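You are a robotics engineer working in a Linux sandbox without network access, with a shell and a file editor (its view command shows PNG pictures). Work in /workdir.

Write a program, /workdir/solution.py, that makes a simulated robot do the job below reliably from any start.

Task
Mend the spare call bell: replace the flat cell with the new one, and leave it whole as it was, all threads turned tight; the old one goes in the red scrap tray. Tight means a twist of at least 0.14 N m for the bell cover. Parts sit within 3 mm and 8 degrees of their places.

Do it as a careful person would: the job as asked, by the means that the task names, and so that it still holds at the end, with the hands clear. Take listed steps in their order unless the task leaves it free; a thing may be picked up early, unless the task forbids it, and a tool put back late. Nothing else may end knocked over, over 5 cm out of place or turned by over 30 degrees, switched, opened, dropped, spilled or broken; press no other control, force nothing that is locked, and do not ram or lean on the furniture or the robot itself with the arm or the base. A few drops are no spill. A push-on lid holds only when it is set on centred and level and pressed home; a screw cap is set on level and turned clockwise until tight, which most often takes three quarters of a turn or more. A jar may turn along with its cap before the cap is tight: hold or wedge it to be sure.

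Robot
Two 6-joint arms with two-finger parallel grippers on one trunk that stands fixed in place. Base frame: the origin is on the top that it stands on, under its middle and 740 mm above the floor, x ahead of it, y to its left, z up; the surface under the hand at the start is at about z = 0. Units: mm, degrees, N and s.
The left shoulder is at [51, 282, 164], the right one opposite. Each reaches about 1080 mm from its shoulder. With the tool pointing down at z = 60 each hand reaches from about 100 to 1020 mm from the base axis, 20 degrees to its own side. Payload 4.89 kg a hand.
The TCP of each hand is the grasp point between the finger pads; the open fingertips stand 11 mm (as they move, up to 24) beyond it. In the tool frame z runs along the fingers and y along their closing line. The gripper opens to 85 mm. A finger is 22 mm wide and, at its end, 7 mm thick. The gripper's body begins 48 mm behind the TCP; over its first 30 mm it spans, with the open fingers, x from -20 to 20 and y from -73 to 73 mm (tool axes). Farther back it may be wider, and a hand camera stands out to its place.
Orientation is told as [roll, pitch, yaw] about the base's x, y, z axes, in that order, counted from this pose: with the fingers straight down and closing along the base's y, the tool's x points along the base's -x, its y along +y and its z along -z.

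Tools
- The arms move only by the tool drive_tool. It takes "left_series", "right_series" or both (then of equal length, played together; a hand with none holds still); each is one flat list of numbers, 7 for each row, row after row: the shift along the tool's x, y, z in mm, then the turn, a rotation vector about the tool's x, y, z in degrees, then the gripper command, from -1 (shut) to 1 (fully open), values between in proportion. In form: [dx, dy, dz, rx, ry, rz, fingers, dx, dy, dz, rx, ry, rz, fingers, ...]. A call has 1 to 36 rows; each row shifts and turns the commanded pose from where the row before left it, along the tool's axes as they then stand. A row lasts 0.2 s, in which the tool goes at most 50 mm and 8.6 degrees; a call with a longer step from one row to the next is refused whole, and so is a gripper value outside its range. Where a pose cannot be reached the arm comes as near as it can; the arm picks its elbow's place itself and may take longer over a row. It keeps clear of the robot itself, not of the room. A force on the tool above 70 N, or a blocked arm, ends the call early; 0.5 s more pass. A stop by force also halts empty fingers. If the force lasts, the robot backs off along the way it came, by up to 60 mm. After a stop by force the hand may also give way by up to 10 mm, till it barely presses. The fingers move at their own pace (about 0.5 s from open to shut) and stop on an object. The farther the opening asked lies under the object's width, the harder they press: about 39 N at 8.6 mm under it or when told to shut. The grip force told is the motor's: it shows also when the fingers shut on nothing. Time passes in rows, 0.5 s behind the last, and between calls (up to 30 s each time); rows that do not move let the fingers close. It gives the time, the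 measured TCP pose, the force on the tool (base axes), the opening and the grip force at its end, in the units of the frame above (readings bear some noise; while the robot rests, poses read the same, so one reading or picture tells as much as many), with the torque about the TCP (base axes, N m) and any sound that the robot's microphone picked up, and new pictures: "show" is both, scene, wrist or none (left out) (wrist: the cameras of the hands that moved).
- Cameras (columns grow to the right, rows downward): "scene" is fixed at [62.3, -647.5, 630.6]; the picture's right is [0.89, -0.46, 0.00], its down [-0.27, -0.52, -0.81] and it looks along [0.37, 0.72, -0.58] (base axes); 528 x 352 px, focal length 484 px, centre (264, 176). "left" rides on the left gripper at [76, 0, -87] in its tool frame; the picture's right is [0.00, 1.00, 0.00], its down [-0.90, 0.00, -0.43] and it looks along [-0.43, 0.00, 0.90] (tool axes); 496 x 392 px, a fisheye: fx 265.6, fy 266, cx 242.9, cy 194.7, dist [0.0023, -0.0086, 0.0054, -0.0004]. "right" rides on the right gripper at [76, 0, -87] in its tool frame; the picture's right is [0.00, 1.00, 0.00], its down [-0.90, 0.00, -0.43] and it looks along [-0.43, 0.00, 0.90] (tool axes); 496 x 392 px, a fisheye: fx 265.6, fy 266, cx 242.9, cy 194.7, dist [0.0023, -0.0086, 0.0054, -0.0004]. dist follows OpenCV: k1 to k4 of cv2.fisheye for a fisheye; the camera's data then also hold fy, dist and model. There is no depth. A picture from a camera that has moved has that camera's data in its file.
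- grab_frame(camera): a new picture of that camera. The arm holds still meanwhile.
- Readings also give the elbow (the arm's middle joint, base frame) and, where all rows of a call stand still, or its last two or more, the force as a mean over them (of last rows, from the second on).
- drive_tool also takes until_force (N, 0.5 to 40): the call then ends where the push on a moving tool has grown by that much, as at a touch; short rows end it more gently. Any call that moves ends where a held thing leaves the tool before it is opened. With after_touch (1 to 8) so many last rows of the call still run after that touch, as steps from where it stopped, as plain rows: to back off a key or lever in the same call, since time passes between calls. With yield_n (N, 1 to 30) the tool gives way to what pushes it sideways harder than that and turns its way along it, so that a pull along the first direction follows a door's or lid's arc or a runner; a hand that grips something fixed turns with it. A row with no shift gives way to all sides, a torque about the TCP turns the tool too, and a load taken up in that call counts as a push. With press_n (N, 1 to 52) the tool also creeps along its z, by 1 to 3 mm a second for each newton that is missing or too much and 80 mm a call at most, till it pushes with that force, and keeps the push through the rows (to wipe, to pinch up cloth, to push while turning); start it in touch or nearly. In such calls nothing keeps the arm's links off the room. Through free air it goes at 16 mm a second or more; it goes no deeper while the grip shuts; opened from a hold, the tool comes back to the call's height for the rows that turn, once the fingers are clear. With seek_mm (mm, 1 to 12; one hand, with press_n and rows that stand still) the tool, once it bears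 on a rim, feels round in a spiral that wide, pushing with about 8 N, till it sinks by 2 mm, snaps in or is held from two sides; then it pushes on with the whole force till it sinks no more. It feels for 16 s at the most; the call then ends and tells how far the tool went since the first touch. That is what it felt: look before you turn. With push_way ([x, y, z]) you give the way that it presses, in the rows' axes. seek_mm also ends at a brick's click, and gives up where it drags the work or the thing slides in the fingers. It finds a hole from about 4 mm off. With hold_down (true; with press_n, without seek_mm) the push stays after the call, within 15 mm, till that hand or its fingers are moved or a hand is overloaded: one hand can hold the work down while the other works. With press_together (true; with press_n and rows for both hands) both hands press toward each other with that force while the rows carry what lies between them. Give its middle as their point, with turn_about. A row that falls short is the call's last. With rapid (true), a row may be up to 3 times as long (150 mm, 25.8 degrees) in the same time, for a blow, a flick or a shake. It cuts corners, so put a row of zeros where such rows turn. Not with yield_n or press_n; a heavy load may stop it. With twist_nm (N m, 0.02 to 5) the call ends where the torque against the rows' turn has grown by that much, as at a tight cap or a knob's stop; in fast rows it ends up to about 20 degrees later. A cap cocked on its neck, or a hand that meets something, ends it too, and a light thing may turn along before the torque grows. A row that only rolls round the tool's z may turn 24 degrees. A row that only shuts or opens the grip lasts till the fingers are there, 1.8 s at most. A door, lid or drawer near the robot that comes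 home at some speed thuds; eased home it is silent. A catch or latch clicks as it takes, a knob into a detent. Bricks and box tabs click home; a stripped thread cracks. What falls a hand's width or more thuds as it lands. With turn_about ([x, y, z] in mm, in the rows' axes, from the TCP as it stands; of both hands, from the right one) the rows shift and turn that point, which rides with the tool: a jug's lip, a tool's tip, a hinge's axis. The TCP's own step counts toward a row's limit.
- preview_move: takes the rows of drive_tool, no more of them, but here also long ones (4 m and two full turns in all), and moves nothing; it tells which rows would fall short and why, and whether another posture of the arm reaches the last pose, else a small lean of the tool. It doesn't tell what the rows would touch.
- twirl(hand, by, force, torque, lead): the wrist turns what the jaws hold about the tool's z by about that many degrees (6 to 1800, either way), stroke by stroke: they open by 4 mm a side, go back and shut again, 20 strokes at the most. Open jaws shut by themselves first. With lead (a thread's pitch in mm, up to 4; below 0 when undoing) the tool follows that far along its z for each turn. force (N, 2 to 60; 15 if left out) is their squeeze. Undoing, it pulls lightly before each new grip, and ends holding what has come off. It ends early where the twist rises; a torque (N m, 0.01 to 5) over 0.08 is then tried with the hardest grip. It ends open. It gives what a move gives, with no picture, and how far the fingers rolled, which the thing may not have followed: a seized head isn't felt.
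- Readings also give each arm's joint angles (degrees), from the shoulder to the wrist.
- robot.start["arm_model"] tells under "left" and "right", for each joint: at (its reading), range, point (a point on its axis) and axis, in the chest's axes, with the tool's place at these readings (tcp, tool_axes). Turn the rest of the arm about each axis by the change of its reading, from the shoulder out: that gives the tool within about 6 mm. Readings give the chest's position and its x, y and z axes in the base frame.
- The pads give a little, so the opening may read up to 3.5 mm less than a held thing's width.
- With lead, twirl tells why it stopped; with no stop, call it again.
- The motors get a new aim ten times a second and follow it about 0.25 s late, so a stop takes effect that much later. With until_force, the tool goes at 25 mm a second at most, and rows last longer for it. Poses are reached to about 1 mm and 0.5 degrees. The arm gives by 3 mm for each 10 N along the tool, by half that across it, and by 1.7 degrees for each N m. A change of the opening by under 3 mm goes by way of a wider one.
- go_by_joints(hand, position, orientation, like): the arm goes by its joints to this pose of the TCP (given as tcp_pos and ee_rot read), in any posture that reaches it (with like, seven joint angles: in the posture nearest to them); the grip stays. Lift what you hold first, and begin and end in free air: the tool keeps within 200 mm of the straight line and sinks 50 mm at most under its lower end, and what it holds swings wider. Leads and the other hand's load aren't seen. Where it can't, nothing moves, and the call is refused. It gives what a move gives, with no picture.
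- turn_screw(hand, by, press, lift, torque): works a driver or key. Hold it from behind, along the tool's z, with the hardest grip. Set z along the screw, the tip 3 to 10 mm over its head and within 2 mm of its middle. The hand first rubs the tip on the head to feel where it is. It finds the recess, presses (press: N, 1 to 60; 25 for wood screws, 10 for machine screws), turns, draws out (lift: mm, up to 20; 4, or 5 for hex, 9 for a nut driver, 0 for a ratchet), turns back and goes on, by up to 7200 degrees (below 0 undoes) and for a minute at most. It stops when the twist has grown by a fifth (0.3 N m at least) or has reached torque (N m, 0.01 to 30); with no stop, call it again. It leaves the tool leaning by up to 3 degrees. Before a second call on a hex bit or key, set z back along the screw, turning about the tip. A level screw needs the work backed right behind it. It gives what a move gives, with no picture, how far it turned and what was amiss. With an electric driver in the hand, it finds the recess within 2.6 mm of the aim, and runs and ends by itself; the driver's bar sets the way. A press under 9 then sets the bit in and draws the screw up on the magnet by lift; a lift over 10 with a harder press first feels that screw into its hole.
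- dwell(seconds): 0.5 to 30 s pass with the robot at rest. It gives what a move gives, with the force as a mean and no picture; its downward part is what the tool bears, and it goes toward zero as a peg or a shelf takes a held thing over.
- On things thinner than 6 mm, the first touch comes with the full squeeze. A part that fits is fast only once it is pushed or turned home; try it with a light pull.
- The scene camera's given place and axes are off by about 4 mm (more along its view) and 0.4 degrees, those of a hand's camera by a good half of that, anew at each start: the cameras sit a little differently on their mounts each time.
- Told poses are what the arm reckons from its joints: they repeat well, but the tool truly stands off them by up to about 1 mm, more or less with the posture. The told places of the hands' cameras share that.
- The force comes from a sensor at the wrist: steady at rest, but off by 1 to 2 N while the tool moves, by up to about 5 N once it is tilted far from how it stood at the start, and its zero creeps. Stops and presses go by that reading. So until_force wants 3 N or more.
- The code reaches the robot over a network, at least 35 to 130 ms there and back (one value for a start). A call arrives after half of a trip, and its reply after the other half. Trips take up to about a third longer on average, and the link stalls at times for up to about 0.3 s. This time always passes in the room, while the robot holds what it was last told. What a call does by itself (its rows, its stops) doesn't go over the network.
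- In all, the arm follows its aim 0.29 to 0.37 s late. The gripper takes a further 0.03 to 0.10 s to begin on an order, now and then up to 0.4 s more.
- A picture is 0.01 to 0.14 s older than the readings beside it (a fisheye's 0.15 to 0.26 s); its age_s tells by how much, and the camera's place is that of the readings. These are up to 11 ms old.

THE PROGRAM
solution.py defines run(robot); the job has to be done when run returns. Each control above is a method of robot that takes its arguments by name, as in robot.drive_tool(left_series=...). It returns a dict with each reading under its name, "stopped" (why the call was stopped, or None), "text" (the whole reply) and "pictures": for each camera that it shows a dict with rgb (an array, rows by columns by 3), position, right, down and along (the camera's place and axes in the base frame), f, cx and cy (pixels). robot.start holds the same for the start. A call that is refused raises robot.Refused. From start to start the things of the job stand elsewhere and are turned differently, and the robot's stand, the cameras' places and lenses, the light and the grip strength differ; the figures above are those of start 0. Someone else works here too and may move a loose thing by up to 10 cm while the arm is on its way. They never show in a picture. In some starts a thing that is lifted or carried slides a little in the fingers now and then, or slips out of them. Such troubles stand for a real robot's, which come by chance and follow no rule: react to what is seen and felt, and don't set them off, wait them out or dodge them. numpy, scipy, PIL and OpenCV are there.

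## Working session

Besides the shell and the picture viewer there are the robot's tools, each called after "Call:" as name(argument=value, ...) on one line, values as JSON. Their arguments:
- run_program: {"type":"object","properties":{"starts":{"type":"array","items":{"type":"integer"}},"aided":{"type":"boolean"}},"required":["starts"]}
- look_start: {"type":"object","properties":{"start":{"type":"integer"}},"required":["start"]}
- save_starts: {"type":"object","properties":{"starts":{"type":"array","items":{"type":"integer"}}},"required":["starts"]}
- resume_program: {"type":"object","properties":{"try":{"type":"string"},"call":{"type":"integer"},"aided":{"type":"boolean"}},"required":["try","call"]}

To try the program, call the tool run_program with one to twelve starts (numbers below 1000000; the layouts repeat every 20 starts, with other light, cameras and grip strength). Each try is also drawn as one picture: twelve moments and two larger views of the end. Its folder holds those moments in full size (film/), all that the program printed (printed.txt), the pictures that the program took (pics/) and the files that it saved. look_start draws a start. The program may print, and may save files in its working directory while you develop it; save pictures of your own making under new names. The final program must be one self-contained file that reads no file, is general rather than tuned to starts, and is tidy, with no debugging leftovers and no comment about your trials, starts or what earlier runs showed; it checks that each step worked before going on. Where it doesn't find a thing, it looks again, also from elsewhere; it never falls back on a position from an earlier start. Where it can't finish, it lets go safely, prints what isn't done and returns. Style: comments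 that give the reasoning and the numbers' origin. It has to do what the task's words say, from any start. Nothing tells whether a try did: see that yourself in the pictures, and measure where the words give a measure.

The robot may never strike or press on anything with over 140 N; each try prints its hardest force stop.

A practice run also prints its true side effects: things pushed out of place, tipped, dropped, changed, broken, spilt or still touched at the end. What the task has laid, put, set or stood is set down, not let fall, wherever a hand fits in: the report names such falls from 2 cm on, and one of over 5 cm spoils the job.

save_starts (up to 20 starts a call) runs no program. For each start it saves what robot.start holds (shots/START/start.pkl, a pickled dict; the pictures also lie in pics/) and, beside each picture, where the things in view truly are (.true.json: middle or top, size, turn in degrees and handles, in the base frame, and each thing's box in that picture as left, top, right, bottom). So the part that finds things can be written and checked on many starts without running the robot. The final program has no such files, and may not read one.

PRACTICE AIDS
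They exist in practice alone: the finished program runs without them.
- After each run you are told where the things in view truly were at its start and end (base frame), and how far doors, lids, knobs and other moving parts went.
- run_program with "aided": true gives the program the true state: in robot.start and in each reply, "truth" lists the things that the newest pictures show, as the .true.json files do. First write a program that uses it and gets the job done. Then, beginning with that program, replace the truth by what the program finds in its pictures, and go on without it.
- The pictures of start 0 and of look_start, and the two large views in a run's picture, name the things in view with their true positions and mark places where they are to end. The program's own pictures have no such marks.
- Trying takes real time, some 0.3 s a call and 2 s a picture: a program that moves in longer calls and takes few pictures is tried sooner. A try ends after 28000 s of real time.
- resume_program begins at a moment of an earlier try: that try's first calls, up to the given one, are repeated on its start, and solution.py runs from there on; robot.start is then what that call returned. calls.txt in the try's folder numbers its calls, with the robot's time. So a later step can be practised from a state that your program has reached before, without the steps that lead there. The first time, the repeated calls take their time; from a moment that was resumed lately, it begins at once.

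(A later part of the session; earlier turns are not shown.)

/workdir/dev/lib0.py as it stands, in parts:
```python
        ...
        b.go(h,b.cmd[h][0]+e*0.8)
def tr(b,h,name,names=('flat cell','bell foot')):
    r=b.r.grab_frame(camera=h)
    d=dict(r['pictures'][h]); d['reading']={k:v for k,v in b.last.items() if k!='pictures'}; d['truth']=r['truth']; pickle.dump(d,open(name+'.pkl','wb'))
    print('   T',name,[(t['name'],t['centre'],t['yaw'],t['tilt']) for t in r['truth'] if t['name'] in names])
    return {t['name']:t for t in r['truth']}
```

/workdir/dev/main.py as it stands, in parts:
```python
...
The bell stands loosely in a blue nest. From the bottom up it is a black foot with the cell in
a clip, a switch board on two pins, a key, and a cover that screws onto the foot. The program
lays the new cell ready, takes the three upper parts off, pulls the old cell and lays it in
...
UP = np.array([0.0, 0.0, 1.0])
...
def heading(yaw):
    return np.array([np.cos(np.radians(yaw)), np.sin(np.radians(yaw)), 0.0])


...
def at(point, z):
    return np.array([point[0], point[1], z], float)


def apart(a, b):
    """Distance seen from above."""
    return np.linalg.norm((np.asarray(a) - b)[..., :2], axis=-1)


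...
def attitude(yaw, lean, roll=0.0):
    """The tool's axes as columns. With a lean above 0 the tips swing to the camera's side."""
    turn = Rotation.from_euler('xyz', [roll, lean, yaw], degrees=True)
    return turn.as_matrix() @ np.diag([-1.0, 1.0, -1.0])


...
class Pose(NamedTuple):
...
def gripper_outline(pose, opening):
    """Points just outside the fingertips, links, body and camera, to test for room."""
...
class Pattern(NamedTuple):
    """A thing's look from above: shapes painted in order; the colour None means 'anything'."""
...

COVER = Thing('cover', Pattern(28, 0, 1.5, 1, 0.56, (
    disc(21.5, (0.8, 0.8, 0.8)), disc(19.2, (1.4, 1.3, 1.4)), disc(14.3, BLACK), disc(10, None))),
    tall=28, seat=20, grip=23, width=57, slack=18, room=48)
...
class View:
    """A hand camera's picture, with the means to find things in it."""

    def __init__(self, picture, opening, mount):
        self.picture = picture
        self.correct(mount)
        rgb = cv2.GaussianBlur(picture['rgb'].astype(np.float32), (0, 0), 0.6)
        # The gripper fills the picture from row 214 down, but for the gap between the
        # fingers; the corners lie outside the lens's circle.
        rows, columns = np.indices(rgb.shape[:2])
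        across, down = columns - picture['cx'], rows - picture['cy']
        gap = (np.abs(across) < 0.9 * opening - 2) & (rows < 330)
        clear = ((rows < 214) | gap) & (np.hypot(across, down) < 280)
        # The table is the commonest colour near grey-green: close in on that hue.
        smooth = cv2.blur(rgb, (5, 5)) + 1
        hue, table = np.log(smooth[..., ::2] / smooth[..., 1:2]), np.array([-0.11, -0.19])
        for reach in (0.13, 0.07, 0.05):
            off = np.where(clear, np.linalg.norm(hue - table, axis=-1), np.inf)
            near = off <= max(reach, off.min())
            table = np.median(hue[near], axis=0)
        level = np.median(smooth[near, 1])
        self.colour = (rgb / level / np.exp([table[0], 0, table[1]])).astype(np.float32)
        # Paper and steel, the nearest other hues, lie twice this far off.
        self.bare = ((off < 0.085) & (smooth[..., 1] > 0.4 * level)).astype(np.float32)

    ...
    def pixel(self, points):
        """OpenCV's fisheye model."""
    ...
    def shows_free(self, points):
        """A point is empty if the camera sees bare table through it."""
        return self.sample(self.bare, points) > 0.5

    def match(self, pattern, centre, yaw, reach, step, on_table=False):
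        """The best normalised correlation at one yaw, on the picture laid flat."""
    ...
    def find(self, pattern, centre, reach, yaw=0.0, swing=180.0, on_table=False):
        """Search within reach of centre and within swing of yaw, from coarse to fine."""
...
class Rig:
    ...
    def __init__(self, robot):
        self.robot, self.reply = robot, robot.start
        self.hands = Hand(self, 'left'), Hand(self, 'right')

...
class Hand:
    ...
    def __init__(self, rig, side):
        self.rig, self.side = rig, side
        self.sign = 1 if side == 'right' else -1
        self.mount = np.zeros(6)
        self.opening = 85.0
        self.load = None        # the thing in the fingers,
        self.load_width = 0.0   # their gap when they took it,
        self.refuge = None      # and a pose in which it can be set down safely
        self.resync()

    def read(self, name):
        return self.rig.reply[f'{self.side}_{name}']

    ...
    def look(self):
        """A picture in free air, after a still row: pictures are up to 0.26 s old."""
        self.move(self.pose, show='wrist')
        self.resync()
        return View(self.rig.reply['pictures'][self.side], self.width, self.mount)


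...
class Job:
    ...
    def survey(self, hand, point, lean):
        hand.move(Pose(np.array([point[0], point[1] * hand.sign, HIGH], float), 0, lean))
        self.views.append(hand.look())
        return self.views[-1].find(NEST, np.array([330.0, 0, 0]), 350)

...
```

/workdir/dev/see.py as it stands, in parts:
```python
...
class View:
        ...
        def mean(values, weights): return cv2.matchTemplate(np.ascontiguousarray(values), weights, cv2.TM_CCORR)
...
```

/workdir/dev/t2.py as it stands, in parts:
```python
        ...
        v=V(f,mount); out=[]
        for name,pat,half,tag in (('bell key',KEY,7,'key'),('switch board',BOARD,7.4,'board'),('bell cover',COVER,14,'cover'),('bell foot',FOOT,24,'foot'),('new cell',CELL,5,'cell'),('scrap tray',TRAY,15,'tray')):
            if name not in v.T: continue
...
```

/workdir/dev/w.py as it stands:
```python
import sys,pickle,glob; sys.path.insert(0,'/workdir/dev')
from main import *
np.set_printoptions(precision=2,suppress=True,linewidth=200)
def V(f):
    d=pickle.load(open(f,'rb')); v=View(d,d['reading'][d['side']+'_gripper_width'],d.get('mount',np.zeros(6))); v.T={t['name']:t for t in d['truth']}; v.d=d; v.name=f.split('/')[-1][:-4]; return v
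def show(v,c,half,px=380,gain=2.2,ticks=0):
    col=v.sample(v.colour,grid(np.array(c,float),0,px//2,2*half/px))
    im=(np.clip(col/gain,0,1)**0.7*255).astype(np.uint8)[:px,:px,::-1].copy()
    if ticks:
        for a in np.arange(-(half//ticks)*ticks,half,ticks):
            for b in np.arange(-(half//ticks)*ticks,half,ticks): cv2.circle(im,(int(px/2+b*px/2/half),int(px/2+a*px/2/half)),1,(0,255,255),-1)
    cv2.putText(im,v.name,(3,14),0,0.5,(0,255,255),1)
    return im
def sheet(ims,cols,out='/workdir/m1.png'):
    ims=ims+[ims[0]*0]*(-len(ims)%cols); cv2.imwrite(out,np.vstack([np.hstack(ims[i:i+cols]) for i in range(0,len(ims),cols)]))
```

View /workdir/m1.png

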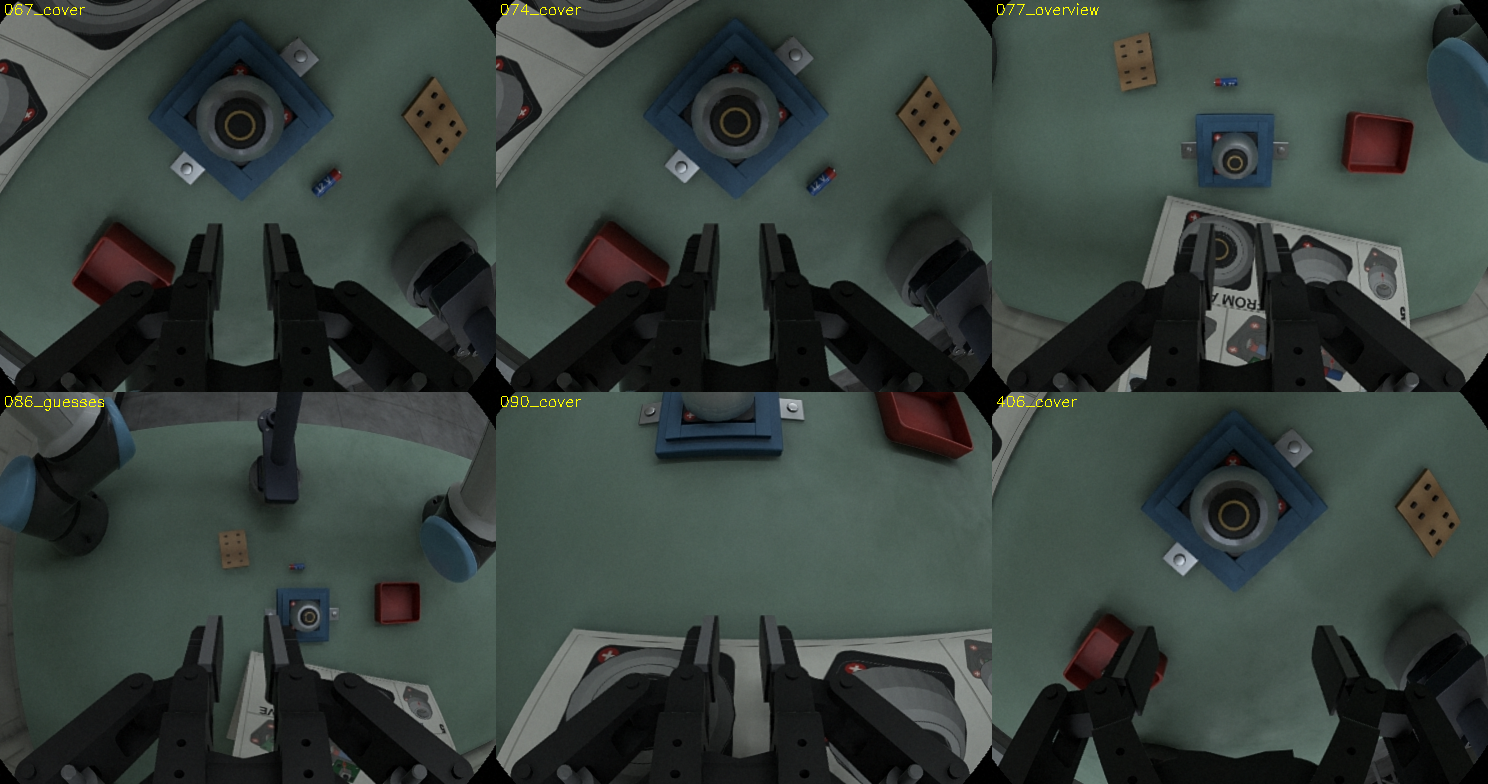

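```bash
cd /workdir; cat > dev/blk.py <<'E'
import sys,re,os,ast; sys.path.insert(0,'/workdir/dev')
from w import *
def load(run):
    fs=sorted(glob.glob(run+'/*.pkl'))
    last=max(i for i,f in enumerate(fs) if f.endswith('find_bell.pkl'))
    views=[V(f) for f in fs[:last+1]]
    log=open(run+'/log.txt').read().split('\n')
    b=[l for l in log if l.startswith('  bell')][0]
    bell=np.array(ast.literal_eval(re.search(r'\[.*?\]',b).group(0)))
    n0=int(os.path.basename(fs[last])[:3])
    poses=[]
    for l in log:
        m=re.match(r'(\d+) \S+ drive (.) (\[.*?\]) (\[.*?\]) F \[.*?\] w (\S+)',l)
        if m and int(m.group(1))>n0:
            p=np.array(ast.literal_eval(m.group(3))); r=ast.literal_eval(m.group(4))
            poses.append((int(m.group(1)),Pose(p,r[2],r[1]),float(m.group(5))))
    lf=[v.T['bell leaflet'] for v in views if 'bell leaflet' in v.T][0]
    return views,bell,poses,lf
if __name__=='__main__':
  for run in sorted(glob.glob('/workdir/runs/03[1268]_*')):
    try: views,bell,poses,lf=load(run)
    except Exception as e: print(run,e); continue
    out=[]
    for n,p,w in poses:
        pts=gripper_outline(p,w)[None]
        free=np.any([v.shows_free(pts) for v in views],axis=0)
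        bad=~free&(pts[...,2]>58)&(pts[...,2]<275)&(pts[...,0]>bell[0]+40)
        if bad.sum(): out.append((n,int(bad.sum())))
    print(os.path.basename(run),'bell',bell[:2],'leaflet',lf['centre'][:2],lf['yaw'],'max',max([o[1] for o in out],default=0),len(out),sorted(out,key=lambda o:-o[1])[:4])
E
python3 dev/blk.py
```

```text
031_start60 bell [254.   -0.3] leaflet [502.0, -70.0] -71.0 max 2 21 [(131, 2), (132, 2), (138, 2), (139, 2)]
031_start73 bell [354.4 -50.5] leaflet [660.0, -19.0] -87.0 max 1 31 [(40, 1), (41, 1), (48, 1), (49, 1)]
031_start74 bell [ 255.4 -100.1] leaflet [460.0, -40.0] -86.0 max 2 59 [(129, 2), (179, 2), (180, 2), (186, 2)]
031_start94 bell [ 254.4 -100.2] leaflet [460.0, -40.0] -86.0 max 2 21 [(199, 2), (200, 2), (206, 2), (207, 2)]
032_start61 bell [255.1 -99.9] leaflet [556.0, -163.0] -91.0 max 2 27 [(40, 2), (41, 1), (42, 1), (50, 1)]
032_start62 bell [354.3  -0.1] leaflet [545.0, 8.0] -99.0 max 3 62 [(139, 3), (399, 3), (400, 3), (412, 3)]
032_start63 bell [ 354.3 -100.4] leaflet [613.0, -153.0] -74.0 max 1 20 [(144, 1), (145, 1), (148, 1), (173, 1)]
032_start64 bell [305.6 -50.4] leaflet [561.0, -22.0] -77.0 max 2 12 [(77, 2), (78, 2), (140, 2), (141, 2)]
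032_start65 bell [255.5 -50.1] leaflet [454.0, 84.0] -84.0 max 2 42 [(135, 2), (136, 2), (413, 2), (414, 2)]
032_start66 bell [354.4  -0.5] leaflet [575.0, -49.0] -78.0 max 3 42 [(129, 3), (130, 3), (64, 2), (65, 2)]
032_start67 bell [355.7  50.5] leaflet [535.0, 106.0] -101.0 max 7 109 [(75, 7), (295, 7), (296, 7), (196, 6)]
032_start68 bell [354.6  99.5] leaflet [551.0, 61.0] -106.0 max 2 68 [(65, 2), (66, 2), (129, 2), (130, 2)]
032_start69 bell [254.8 -50.9] leaflet [481.0, 65.0] -83.0 max 3 10 [(63, 3), (64, 3), (65, 3), (62, 2)]
032_start70 bell [354.2  50.9] leaflet [599.0, 15.0] -79.0 max 2 16 [(73, 2), (76, 2), (141, 2), (142, 2)]
032_start71 bell [354.4  50.2] leaflet [552.0, 174.0] -102.0 max 6 118 [(75, 6), (143, 6), (274, 6), (275, 6)]
032_start72 bell [304.7 -49.9] leaflet [551.0, -88.0] -83.0 max 2 25 [(133, 2), (134, 2), (189, 2), (190, 2)]
036_start81 bell [254.9 -99.8] leaflet [556.0, -164.0] -91.0 max 2 11 [(42, 2), (43, 2), (72, 2), (73, 2)]
036_start82 bell [354.8   0.6] leaflet [545.0, 8.0] -99.0 max 4 75 [(76, 4), (139, 4), (135, 3), (136, 3)]
036_start83 bell [355.5 -99.9] leaflet [613.0, -153.0] -74.0 max 2 28 [(83, 2), (84, 2), (87, 2), (146, 2)]
036_start84 bell [304.6 -49.3] leaflet [561.0, -22.0] -77.0 max 2 24 [(132, 2), (133, 2), (139, 2), (140, 2)]
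036_start85 bell [255.4 -49.4] leaflet [454.0, 84.0] -84.0 max 1 25 [(78, 1), (79, 1), (85, 1), (86, 1)]
036_start86 bell [355.9   0.2] leaflet [575.0, -49.0] -78.0 max 2 40 [(133, 2), (134, 2), (140, 2), (141, 2)]
036_start87 bell [354.8  51. ] leaflet [535.0, 106.0] -101.0 max 7 152 [(64, 7), (65, 7), (75, 6), (199, 6)]
036_start88 bell [355.8  99.4] leaflet [551.0, 61.0] -106.0 max 3 74 [(164, 3), (165, 3), (82, 2), (143, 2)]
036_start89 bell [254.7 -50.5] leaflet [481.0, 65.0] -83.0 max 3 21 [(63, 3), (64, 3), (65, 3), (62, 2)]
036_start90 bell [355.1  49. ] leaflet [599.0, 15.0] -79.0 max 2 18 [(127, 2), (128, 2), (76, 1), (134, 1)]
036_start91 bell [354.1  50.2] leaflet [552.0, 174.0] -102.0 max 6 131 [(66, 6), (67, 6), (77, 6), (168, 6)]
036_start92 bell [304.8 -50.3] leaflet [551.0, -88.0] -83.0 max 2 8 [(233, 2), (196, 1), (197, 1), (234, 1)]
038_start100 bell [254.4  -0.2] leaflet [502.0, -70.0] -71.0 max 2 18 [(129, 2), (130, 2), (136, 2), (137, 2)]
038_start113 bell [354.6 -50. ] leaflet [660.0, -19.0] -87.0 max 2 17 [(133, 2), (134, 2), (40, 1), (41, 1)]
038_start114 bell [ 255.2 -100.2] leaflet [460.0, -40.0] -86.0 max 2 34 [(260, 2), (261, 2), (43, 1), (210, 1)]
038_start115 bell [354.8  50.5] leaflet [551.0, 80.0] -80.0 max 3 72 [(230, 3), (231, 3), (134, 2), (135, 2)]
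038_start116 bell [254.9 -49.1] leaflet [462.0, 30.0] -92.0 max 2 45 [(137, 2), (138, 2), (144, 2), (145, 2)]
038_start117 bell [254.3  49.7] leaflet [467.0, 131.0] -105.0 max 4 28 [(84, 4), (73, 2), (74, 2), (136, 2)]
038_start118 bell [205.1  -1. ] leaflet [403.0, 120.0] -95.0 max 2 51 [(185, 2), (186, 2), (413, 2), (414, 2)]
038_start119 bell [255.  -49.9] leaflet [496.0, 65.0] -79.0 max 2 20 [(383, 2), (72, 1), (73, 1), (79, 1)]
038_start120 bell [254.8   0.9] leaflet [502.0, -70.0] -71.0 max 2 15 [(66, 2), (67, 2), (134, 2), (135, 2)]
038_start97 bell [254.8  50.1] leaflet [467.0, 131.0] -105.0 max 13 179 [(449, 13), (460, 7), (461, 7), (454, 6)]
038_start98 bell [205.    0.5] leaflet [403.0, 120.0] -95.0 max 2 41 [(136, 2), (137, 2), (192, 2), (193, 2)]
038_start99 bell [254.6 -49.7] leaflet [496.0, 65.0] -79.0 max 2 20 [(136, 2), (137, 2), (73, 1), (74, 1)]
```

```bash
cd /workdir; python3 - <<'E'
import sys; sys.path.insert(0,'/workdir/dev')
from blk import *
views,bell,poses,lf=load('/workdir/runs/038_start97')
p,w=[(p,w) for n,p,w in poses if n==89][0]
pts=gripper_outline(p,w)[None]
print([int(v.shows_free(pts).sum()) for v in views], pts.shape)
ims=[]
for v in views[:9]:
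    im=v.picture['rgb'][:,:,::-1].copy(); im=np.clip(im*1.5,0,255).astype(np.uint8)
    im[v.bare>0.5]=(im[v.bare>0.5]*0.5+np.array([0,110,0])).astype(np.uint8)
    for q,f in zip(v.pixel(pts)[0],v.shows_free(pts)[0]): cv2.circle(im,(int(q[0]),int(q[1])),2,(0,0,255) if f else (255,255,0),-1)
    cv2.putText(im,v.name,(3,14),0,0.5,(0,255,255),1); ims.append(im)
sheet(ims,3)
E
```

```text
[0, 1, 30, 32, 1, 0, 1, 0, 0, 0, 0, 0, 0] (1, 40, 3)
```

View /workdir/m1.png

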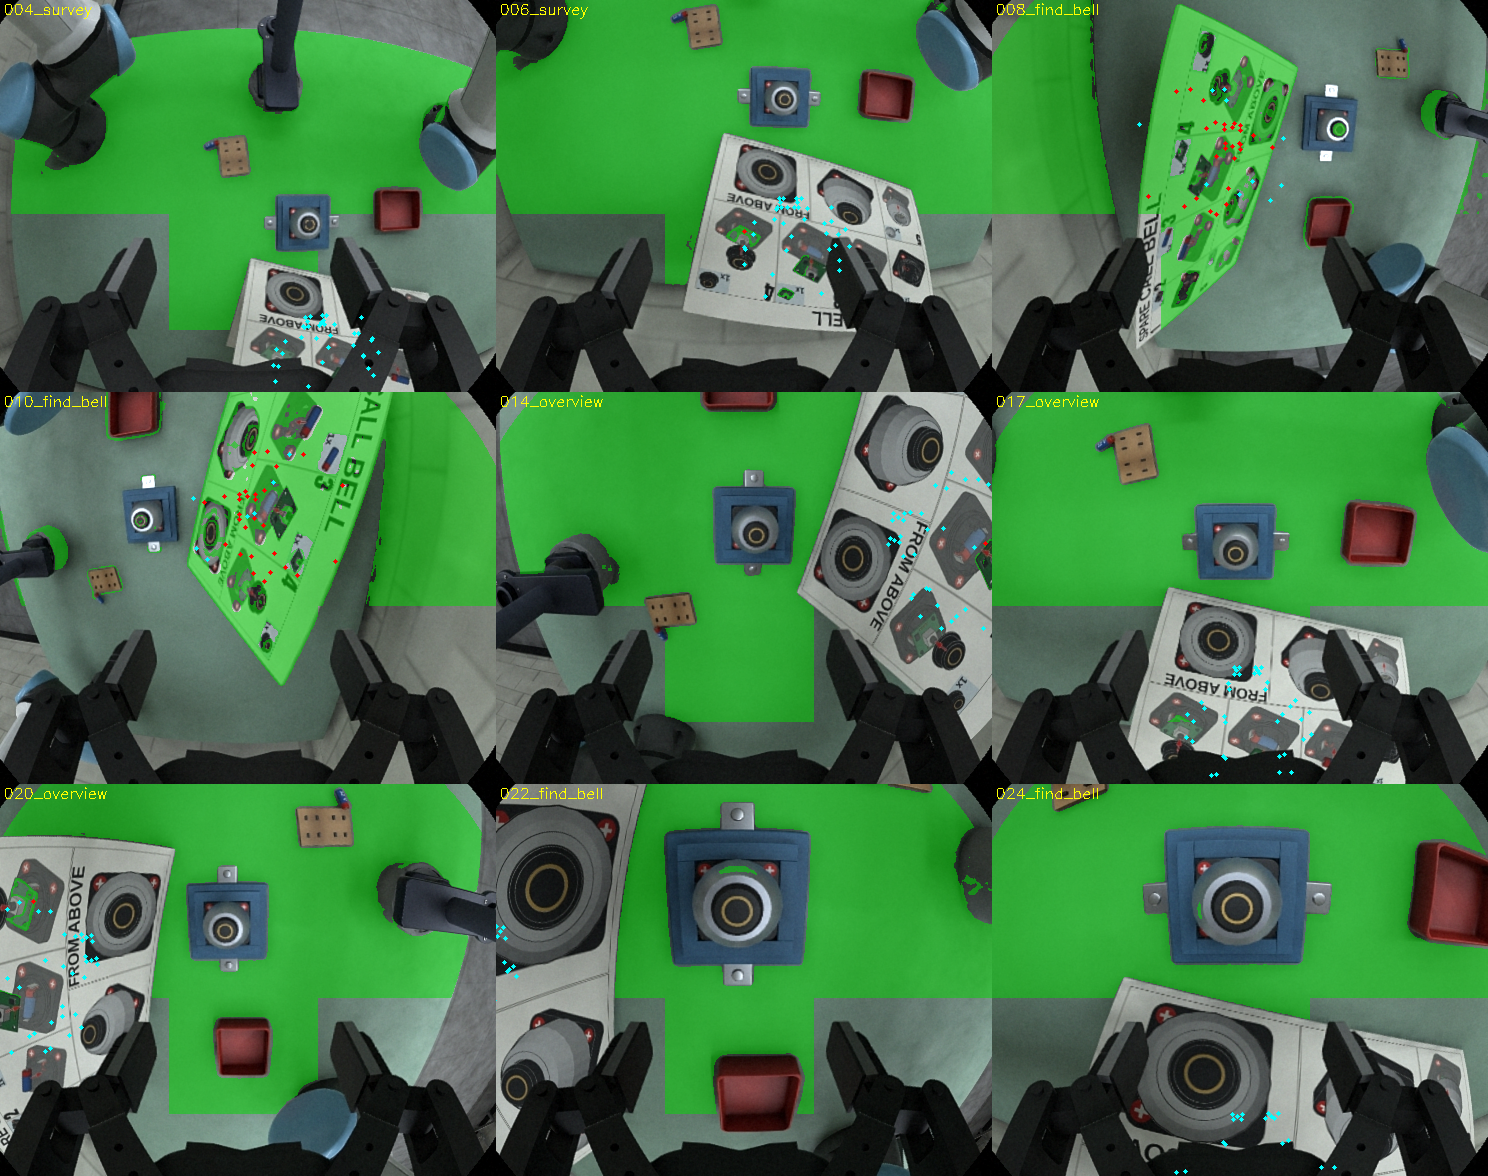

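```bash
cd /workdir; cat > dev/hue.py <<'E'
import sys,os; sys.path.insert(0,'/workdir/dev')
from w import *
from multiprocessing import Pool
def est(d,seed=(-0.11,-0.19),reaches=(0.13,0.07,0.05)):
    picture=d; opening=d['reading'][d['side']+'_gripper_width']
    rgb = cv2.GaussianBlur(picture['rgb'].astype(np.float32), (0, 0), 0.6)
    rows, columns = np.indices(rgb.shape[:2])
    across, down = columns - picture['cx'], rows - picture['cy']
    gap = (np.abs(across) < 0.9 * opening - 2) & (rows < 330)
    clear = ((rows < 214) | gap) & (np.hypot(across, down) < 280)
    smooth = cv2.blur(rgb, (5, 5)) + 1
    hue, table = np.log(smooth[..., ::2] / smooth[..., 1:2]), np.array(seed)
    for reach in reaches:
        off = np.where(clear, np.linalg.norm(hue - table, axis=-1), np.inf)
        near = off <= max(reach, off.min())
        table = np.median(hue[near], axis=0)
    return table, near.sum()/clear.sum()
def one(run):
    out={}
    for f in sorted(glob.glob(run+'/*.pkl')):
        d=pickle.load(open(f,'rb')); out.setdefault(d['side'],[]).append((os.path.basename(f)[:-4],*est(d)))
    s=''
    for side,l in out.items():
        med=np.median([x[1] for x in l],axis=0); dev=[np.linalg.norm(x[1]-med) for x in l]
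        ok=[x for x in dev if x<0.06]
        s+='%s %s n=%d med %s first %.3f maxok %.3f bad %s\n'%(os.path.basename(run),side[0],len(l),np.round(med,2),dev[0],max(ok),[(x[0],np.round(x[1]-med,2).tolist()) for x,e in zip(l,dev) if e>0.06][:3])
    return s
if __name__=='__main__':
    with Pool(4) as p: print(''.join(p.map(one,sorted(glob.glob('/workdir/runs/03[1268]_*')))))
E
nproc; python3 dev/hue.py
```

```text
2
031_start60 r n=52 med [-0.17 -0.17] first 0.004 maxok 0.013 bad []
031_start73 r n=2 med [-0.09 -0.22] first 0.002 maxok 0.002 bad []
031_start73 l n=52 med [-0.11 -0.21] first 0.001 maxok 0.012 bad []
031_start74 r n=2 med [-0.13 -0.2 ] first 0.005 maxok 0.005 bad []
031_start74 l n=52 med [-0.2  -0.14] first 0.003 maxok 0.017 bad []
031_start94 r n=2 med [-0.07 -0.25] first 0.004 maxok 0.004 bad []
031_start94 l n=68 med [-0.1  -0.25] first 0.001 maxok 0.018 bad []
032_start61 r n=2 med [-0.09 -0.25] first 0.005 maxok 0.005 bad []
032_start61 l n=52 med [-0.11 -0.24] first 0.007 maxok 0.013 bad []
032_start62 r n=64 med [-0.22 -0.13] first 0.004 maxok 0.014 bad []
032_start63 r n=2 med [-0.13 -0.19] first 0.003 maxok 0.003 bad []
032_start63 l n=52 med [-0.15 -0.18] first 0.002 maxok 0.014 bad []
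032_start64 r n=2 med [-0.1  -0.19] first 0.003 maxok 0.003 bad []
032_start64 l n=61 med [-0.12 -0.15] first 0.003 maxok 0.014 bad []
032_start65 r n=2 med [-0.12 -0.19] first 0.002 maxok 0.002 bad []
032_start65 l n=63 med [-0.14 -0.24] first 0.001 maxok 0.015 bad []
032_start66 r n=52 med [-0.15 -0.17] first 0.003 maxok 0.015 bad []
032_start67 r n=52 med [-0.14 -0.16] first 0.003 maxok 0.016 bad []
032_start68 r n=55 med [-0.09 -0.2 ] first 0.002 maxok 0.013 bad []
032_start69 r n=2 med [-0.12 -0.15] first 0.003 maxok 0.003 bad []
032_start69 l n=52 med [-0.12 -0.22] first 0.001 maxok 0.016 bad []
032_start70 r n=56 med [-0.12 -0.2 ] first 0.004 maxok 0.013 bad []
032_start71 r n=61 med [-0.13 -0.12] first 0.004 maxok 0.013 bad []
032_start72 r n=2 med [-0.09 -0.21] first 0.003 maxok 0.003 bad []
032_start72 l n=52 med [-0.14 -0.17] first 0.003 maxok 0.015 bad []
036_start81 r n=2 med [-0.13 -0.19] first 0.004 maxok 0.004 bad []
036_start81 l n=54 med [-0.13 -0.15] first 0.003 maxok 0.010 bad []
036_start82 r n=66 med [-0.13 -0.19] first 0.003 maxok 0.016 bad []
036_start83 r n=2 med [-0.14 -0.16] first 0.003 maxok 0.003 bad []
036_start83 l n=63 med [-0.15 -0.18] first 0.002 maxok 0.011 bad []
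036_start84 r n=2 med [-0.18 -0.15] first 0.001 maxok 0.001 bad []
036_start84 l n=65 med [-0.13 -0.19] first 0.004 maxok 0.012 bad []
036_start85 r n=2 med [-0.1  -0.18] first 0.004 maxok 0.004 bad []
036_start85 l n=54 med [-0.11 -0.18] first 0.001 maxok 0.014 bad []
036_start86 r n=54 med [-0.1  -0.21] first 0.004 maxok 0.018 bad []
036_start87 r n=65 med [-0.13 -0.18] first 0.004 maxok 0.015 bad []
036_start88 r n=54 med [-0.16 -0.15] first 0.002 maxok 0.009 bad []
036_start89 r n=2 med [-0.1  -0.19] first 0.004 maxok 0.004 bad []
036_start89 l n=54 med [-0.1 -0.2] first 0.004 maxok 0.015 bad []
036_start90 r n=54 med [-0.07 -0.26] first 0.001 maxok 0.011 bad []
036_start91 r n=54 med [-0.07 -0.26] first 0.004 maxok 0.013 bad []
036_start92 r n=2 med [-0.1  -0.03] first 0.018 maxok 0.018 bad []
036_start92 l n=54 med [-0.1  -0.17] first 0.002 maxok 0.011 bad []
038_start100 r n=54 med [-0.13 -0.18] first 0.005 maxok 0.014 bad []
038_start113 r n=2 med [-0.13 -0.18] first 0.001 maxok 0.001 bad []
038_start113 l n=54 med [-0.16 -0.18] first 0.003 maxok 0.013 bad []
038_start114 r n=2 med [-0.14 -0.19] first 0.003 maxok 0.003 bad []
038_start114 l n=62 med [-0.09 -0.2 ] first 0.001 maxok 0.014 bad []
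038_start115 r n=54 med [-0.13 -0.18] first 0.003 maxok 0.015 bad []
038_start116 r n=2 med [-0.09 -0.2 ] first 0.002 maxok 0.002 bad []
038_start116 l n=54 med [-0.1  -0.22] first 0.006 maxok 0.015 bad []
038_start117 r n=54 med [-0.09 -0.17] first 0.004 maxok 0.017 bad []
038_start118 r n=94 med [-0.14 -0.19] first 0.003 maxok 0.014 bad []
038_start119 r n=2 med [-0.1  -0.21] first 0.003 maxok 0.003 bad []
038_start119 l n=63 med [-0.12 -0.19] first 0.001 maxok 0.014 bad []
038_start120 r n=62 med [-0.16 -0.22] first 0.007 maxok 0.016 bad []
038_start97 r n=78 med [-0.21 -0.1 ] first 0.005 maxok 0.013 bad [('008_find_bell', [0.1599999964237213, 0.029999999329447746]), ('010_find_bell', [0.1599999964237213, 0.029999999329447746]), ('422_cover', [0.17000000178813934, 0.05999999865889549])]
038_start98 r n=54 med [-0.15 -0.15] first 0.009 maxok 0.019 bad []
038_start99 r n=2 med [-0.09 -0.22] first 0.005 maxok 0.005 bad []
038_start99 l n=54 med [-0.12 -0.21] first 0.003 maxok 0.011 bad []
```

```bash
cd /workdir; cat > dev/hue2.py <<'E'
import sys,os; sys.path.insert(0,'/workdir/dev')
from w import *
from hue import est
def first(d):
    picture=d; opening=d['reading'][d['side']+'_gripper_width']
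    rgb = cv2.GaussianBlur(picture['rgb'].astype(np.float32), (0, 0), 0.6)
    rows, columns = np.indices(rgb.shape[:2])
    across, down = columns - picture['cx'], rows - picture['cy']
    gap = (np.abs(across) < 0.9 * opening - 2) & (rows < 330)
    clear = ((rows < 214) | gap) & (np.hypot(across, down) < 280)
    smooth = cv2.blur(rgb, (5, 5)) + 1
    hue = np.log(smooth[..., ::2] / smooth[..., 1:2])
    return np.median(hue[clear],axis=0)
rows=[]
for run in sorted(glob.glob('/workdir/runs/03[1-8]_*')):
    seen=set()
    for f in sorted(glob.glob(run+'/*survey.pkl')):
        d=pickle.load(open(f,'rb'))
        if d['side'] in seen: continue
        seen.add(d['side']); m=first(d); t,share=est(d,m,(0.07,0.05)); t0,_=est(d)
        rows.append((np.linalg.norm(m-t),np.linalg.norm(t-t0),share,os.path.basename(run),d['side'],t))
print(len(rows))
for k,s in ((0,-1),(1,-1),(2,1)):
    for r in sorted(rows,key=lambda r:s*r[k])[:3]: print(k,np.round(r[:3],3),*r[3:])
E
python3 dev/hue2.py
echo "true cover scores:"; grep -h "see cover 0" runs/03[1268]_*/log.txt | awk '{print $3}' | sort -n | head -30 | tr '\n' ' '; echo; grep -h "see cover 0" runs/03[1268]_*/log.txt | wc -l
for t in key switch new old tray; do echo -n "$t lowest: "; grep -hE "see $t[a-z ]* 0" runs/03[1268]_*/log.txt | sed -E 's/.*see [a-z ]+ (0[.0-9]*) .*/\1/' | sort -n | head -8 | tr '\n' ' '; echo; done
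```

```text
77
0 [0.02 0.   0.52] 031_start74 right [-0.12 -0.19]
0 [0.01 0.   0.51] 032_start67 right [-0.14 -0.16]
0 [0.01 0.   0.51] 036_start87 right [-0.13 -0.19]
1 [0.01 0.15 0.59] 036_start92 right [-0.23 -0.07]
1 [0.01 0.   0.56] 035_start77 right [-0.21 -0.07]
1 [0.01 0.   0.54] 035_start76 right [-0.18 -0.13]
2 [0.01 0.   0.51] 036_start87 right [-0.13 -0.19]
2 [0.01 0.   0.51] 032_start67 right [-0.14 -0.16]
2 [0.01 0.   0.52] 032_start68 right [-0.09 -0.2 ]
true cover scores:
0.4 0.52 0.53 0.53 0.54 0.55 0.55 0.56 0.56 0.59 0.59 0.6 0.61 0.61 0.61 0.62 0.62 0.62 0.62 0.63 0.63 0.63 0.63 0.63 0.63 0.63 0.63 0.64 0.64 0.64 
256
key lowest: 0.78 0.78 0.79 0.79 0.79 0.79 0.79 0.79 
switch lowest: 0.54 0.55 0.72 0.72 0.72 0.72 0.73 0.74 
new lowest: 0.79 0.79 0.8 0.8 0.82 0.83 0.83 0.83 
old lowest: 0.86 0.88 0.88 0.88 0.88 0.88 0.88 0.88 
tray lowest: 0.73 0.73 0.75 0.79 0.79 0.81 0.81 0.82 
```

```bash
cd /workdir; cat > dev/fal.py <<'E'
import sys,os; sys.path.insert(0,'/workdir/dev')
from w import *
# false scores: each thing's pattern on close looks at a place where it is not
res={}
for run in sorted(glob.glob('/workdir/runs/03[68]_*'))[::2]:
    for f in sorted(glob.glob(run+'/*.pkl')):
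        tag=f[:-4].split('_')[-1]
        if tag not in ('key','switch','cover','old'): continue
        v=V(f)
        # where the camera looks
        names={'cover':'bell cover','key':'bell key','switch':'switch board','old':'flat cell'}
        if names[tag] not in v.T: continue
        c=np.array(v.T[names[tag]]['centre'],float)
        tc=v.T.get('bell cover')
        if tc and apart(c,tc['centre'])<70: continue
        z=20 if c[2]>20 else 0
        m=v.find(COVER.pattern,at(c,z),45)
        res.setdefault((tag,z),[]).append(round(m.score,2))
for k,l in res.items(): print(k,len(l),sorted(l)[-6:])
E
python3 dev/fal.py
```

```text
('key', 20) 53 [0.21, 0.21, 0.21, 0.21, 0.21, 0.21]
('key', 0) 55 [0.64, 0.65, 0.65, 0.65, 0.65, 0.65]
('switch', 20) 38 [0.19, 0.2, 0.2, 0.2, 0.2, 0.2]
('switch', 0) 37 [0.41, 0.41, 0.41, 0.41, 0.42, 0.44]
('old', 20) 12 [0.2, 0.2, 0.21, 0.21, 0.21, 0.21]
```

```bash
cd /workdir; cp dev/main.py dev/main_v5.py; python3 - <<'E'
p='/workdir/dev/main.py'; s=open(p).read()
def rep(a,b):
    global s
    assert s.count(a)==1,(s.count(a),a); s=s.replace(a,b)
def between(a,b,new):
    global s
    assert s.count(a)==1,(s.count(a),a); i=s.index(a); j=s.index(b,i); s=s[:i]+new+s[j:]
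rep("def __init__(self, picture, opening, mount):","def __init__(self, picture, opening, mount, table):")
between("        # The table is the commonest colour","        self.colour = ",'''        smooth = cv2.blur(rgb, (5, 5)) + 1
        hue = np.log(smooth[..., ::2] / smooth[..., 1:2])
        if table is None:
            # The table fills most of a camera's first picture: close in on its hue there.
            hues = hue[clear]
            table = np.median(hues, axis=0)
            for reach in (0.1, 0.05):
                table = np.median(hues[np.linalg.norm(hues - table, axis=-1) < reach], axis=0)
        self.table = table
        off = np.where(clear, np.linalg.norm(hue - table, axis=-1), np.inf)
        level = np.median(smooth[off <= max(0.05, off.min()), 1])
''')
rep("        self.mount = np.zeros(6)\n","        self.mount = np.zeros(6)\n        self.table = None       # the table's hue in this hand's camera\n")
rep("        return View(self.rig.reply['pictures'][self.side], self.width, self.mount)\n",
"        view = View(self.rig.reply['pictures'][self.side], self.width, self.mount, self.table)\n        self.table = view.table\n        return view\n")
rep("Pattern(28, 0, 1.5, 1, 0.56, (","Pattern(28, 0, 1.5, 1, 0.48, (")
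open(p,'w').write(s)
p='/workdir/dev/w.py'; s=open(p).read()
rep("def V(f):\n","""import os
_TB={}
def table_of(run,side):
    if (run,side) not in _TB:
        _TB[run,side]=None
        for g in sorted(glob.glob(run+'/*survey.pkl')):
            d=pickle.load(open(g,'rb'))
            if d['side']==side: _TB[run,side]=View(d,d['reading'][side+'_gripper_width'],np.zeros(6),None).table; break
    return _TB[run,side]
def V(f):
""")
rep("d.get('mount',np.zeros(6)))","d.get('mount',np.zeros(6)),table_of(os.path.dirname(f),d['side']))")
open(p,'w').write(s)
E
cat > dev/blk2.py <<'E'
import sys; sys.path.insert(0,'/workdir/dev')
from blk import *
def depth(pts,lf):
    # how far points are inside the tent (positive), taking the ridge over the middle
    c=at(lf['centre'],0); n=heading(lf['yaw']+90); t=heading(lf['yaw'])
    u=np.abs((pts-c)@n); v=np.abs((pts-c)@t); z=pts[...,2]
    return np.minimum((96.5*(1-z/265)-u)*0.94,210-v)
if __name__=='__main__':
  rng=np.random.default_rng(0); tab={}
  for run in sorted(glob.glob('/workdir/runs/03[68]_*')):
    views,bell,poses,lf=load(run)
    def count(p,w):
        pts=gripper_outline(p,w)[None]
        free=np.any([v.shows_free(pts) for v in views],axis=0)
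        free|=apart(pts,bell)<65
        return int((~free&(pts[...,2]>58)&(pts[...,2]<275)&(pts[...,0]>bell[0]+40)).sum()), depth(pts,lf).max()
    out=[(n,*count(p,w)) for n,p,w in poses]
    print(os.path.basename(run),'max count',[(n,c,round(d)) for n,c,d in sorted(out,key=lambda o:-o[1])[:3]],'nearest',[(n,c,round(d)) for n,c,d in sorted(out,key=lambda o:-o[2])[:2]])
    for _ in range(300):
        place=bell+[rng.uniform(0,250),rng.uniform(-250,250),0]; yaw=rng.integers(8)*45.; lean=rng.choice([0,25,45.])
        pt=place+15*UP-attitude(yaw,lean)@[50,0,70]
        c,d=count(Pose(at(pt,max(pt[2],85)),yaw,lean),rng.choice([20,45,75])); tab.setdefault(min(c,15),[]).append(d)
  for c in sorted(tab): print(c,len(tab[c]),'share touching %.2f'%np.mean(np.array(tab[c])>0),'deepest',round(max(tab[c])))
E
python3 dev/blk2.py
```

```text
036_start81 max count [(42, 2, -62), (43, 2, -62), (72, 2, -170)] nearest [(58, 0, -48), (57, 0, -48)]
036_start82 max count [(139, 4, -57), (76, 3, -41), (135, 3, -57)] nearest [(213, 1, -22), (212, 1, -22)]
036_start83 max count [(83, 2, -97), (84, 2, -97), (87, 2, -94)] nearest [(242, 0, -20), (243, 0, -20)]
036_start84 max count [(132, 2, -121), (133, 2, -121), (139, 2, -121)] nearest [(223, 0, -71), (222, 0, -71)]
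036_start85 max count [(78, 1, -80), (79, 1, -80), (85, 1, -79)] nearest [(277, 0, -52), (265, 0, -52)]
036_start86 max count [(133, 2, -74), (134, 2, -74), (140, 2, -72)] nearest [(227, 0, -35), (228, 0, -35)]
036_start87 max count [(266, 4, -28), (267, 4, -29), (409, 4, -38)] nearest [(221, 3, -2), (220, 3, -3)]
036_start88 max count [(164, 3, -63), (165, 3, -63), (82, 2, -62)] nearest [(271, 0, -21), (272, 0, -21)]
036_start89 max count [(63, 3, 10), (64, 3, 10), (65, 3, 10)] nearest [(63, 3, 10), (64, 3, 10)]
036_start90 max count [(127, 2, -100), (128, 2, -100), (76, 1, -94)] nearest [(215, 0, -64), (216, 0, -65)]
036_start91 max count [(140, 4, -39), (66, 3, -43), (67, 3, -43)] nearest [(207, 1, -2), (206, 1, -3)]
036_start92 max count [(69, 2, -104), (70, 2, -104), (76, 2, -106)] nearest [(373, 0, -78), (269, 0, -79)]
038_start100 max count [(129, 2, -78), (130, 2, -78), (136, 2, -77)] nearest [(186, 1, -11), (187, 1, -11)]
038_start113 max count [(133, 2, -176), (134, 2, -177), (40, 1, -54)] nearest [(193, 1, -17), (192, 1, -17)]
038_start114 max count [(260, 2, -81), (261, 2, -81), (43, 1, -41)] nearest [(43, 1, -41), (357, 0, -50)]
038_start115 max count [(230, 3, -91), (231, 3, -91), (134, 2, -70)] nearest [(225, 0, -33), (226, 0, -33)]
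038_start116 max count [(137, 3, -78), (138, 3, -78), (144, 2, -78)] nearest [(58, 0, -36), (56, 0, -36)]
038_start117 max count [(84, 3, -40), (73, 2, -59), (74, 2, -59)] nearest [(212, 0, -16), (211, 0, -16)]
038_start118 max count [(185, 2, -7), (186, 2, -8), (413, 2, -58)] nearest [(185, 2, -7), (186, 2, -8)]
038_start119 max count [(383, 2, -124), (72, 1, -127), (73, 1, -127)] nearest [(232, 0, -85), (231, 0, -85)]
038_start120 max count [(66, 2, -79), (67, 2, -79), (134, 2, -80)] nearest [(192, 1, -11), (193, 1, -11)]
038_start97 max count [(438, 38, 61), (437, 37, 61), (441, 36, 46)] nearest [(90, 30, 68), (89, 30, 68)]
038_start98 max count [(136, 2, -60), (137, 2, -60), (192, 2, -9)] nearest [(192, 2, -9), (193, 2, -9)]
038_start99 max count [(136, 2, -125), (137, 2, -125), (73, 1, -125)] nearest [(224, 0, -85), (225, 0, -85)]
0 1722 share touching 0.01 deepest 20
1 572 share touching 0.03 deepest 17
2 397 share touching 0.12 deepest 40
3 219 share touching 0.21 deepest 30
4 209 share touching 0.31 deepest 38
5 150 share touching 0.42 deepest 40
6 159 share touching 0.52 deepest 48
7 129 share touching 0.61 deepest 56
8 127 share touching 0.62 deepest 46
9 110 share touching 0.65 deepest 48
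10 103 share touching 0.73 deepest 52
11 96 share touching 0.71 deepest 46
12 86 share touching 0.77 deepest 55
13 101 share touching 0.85 deepest 49
14 119 share touching 0.83 deepest 56
15 2901 share touching 0.95 deepest 71
```

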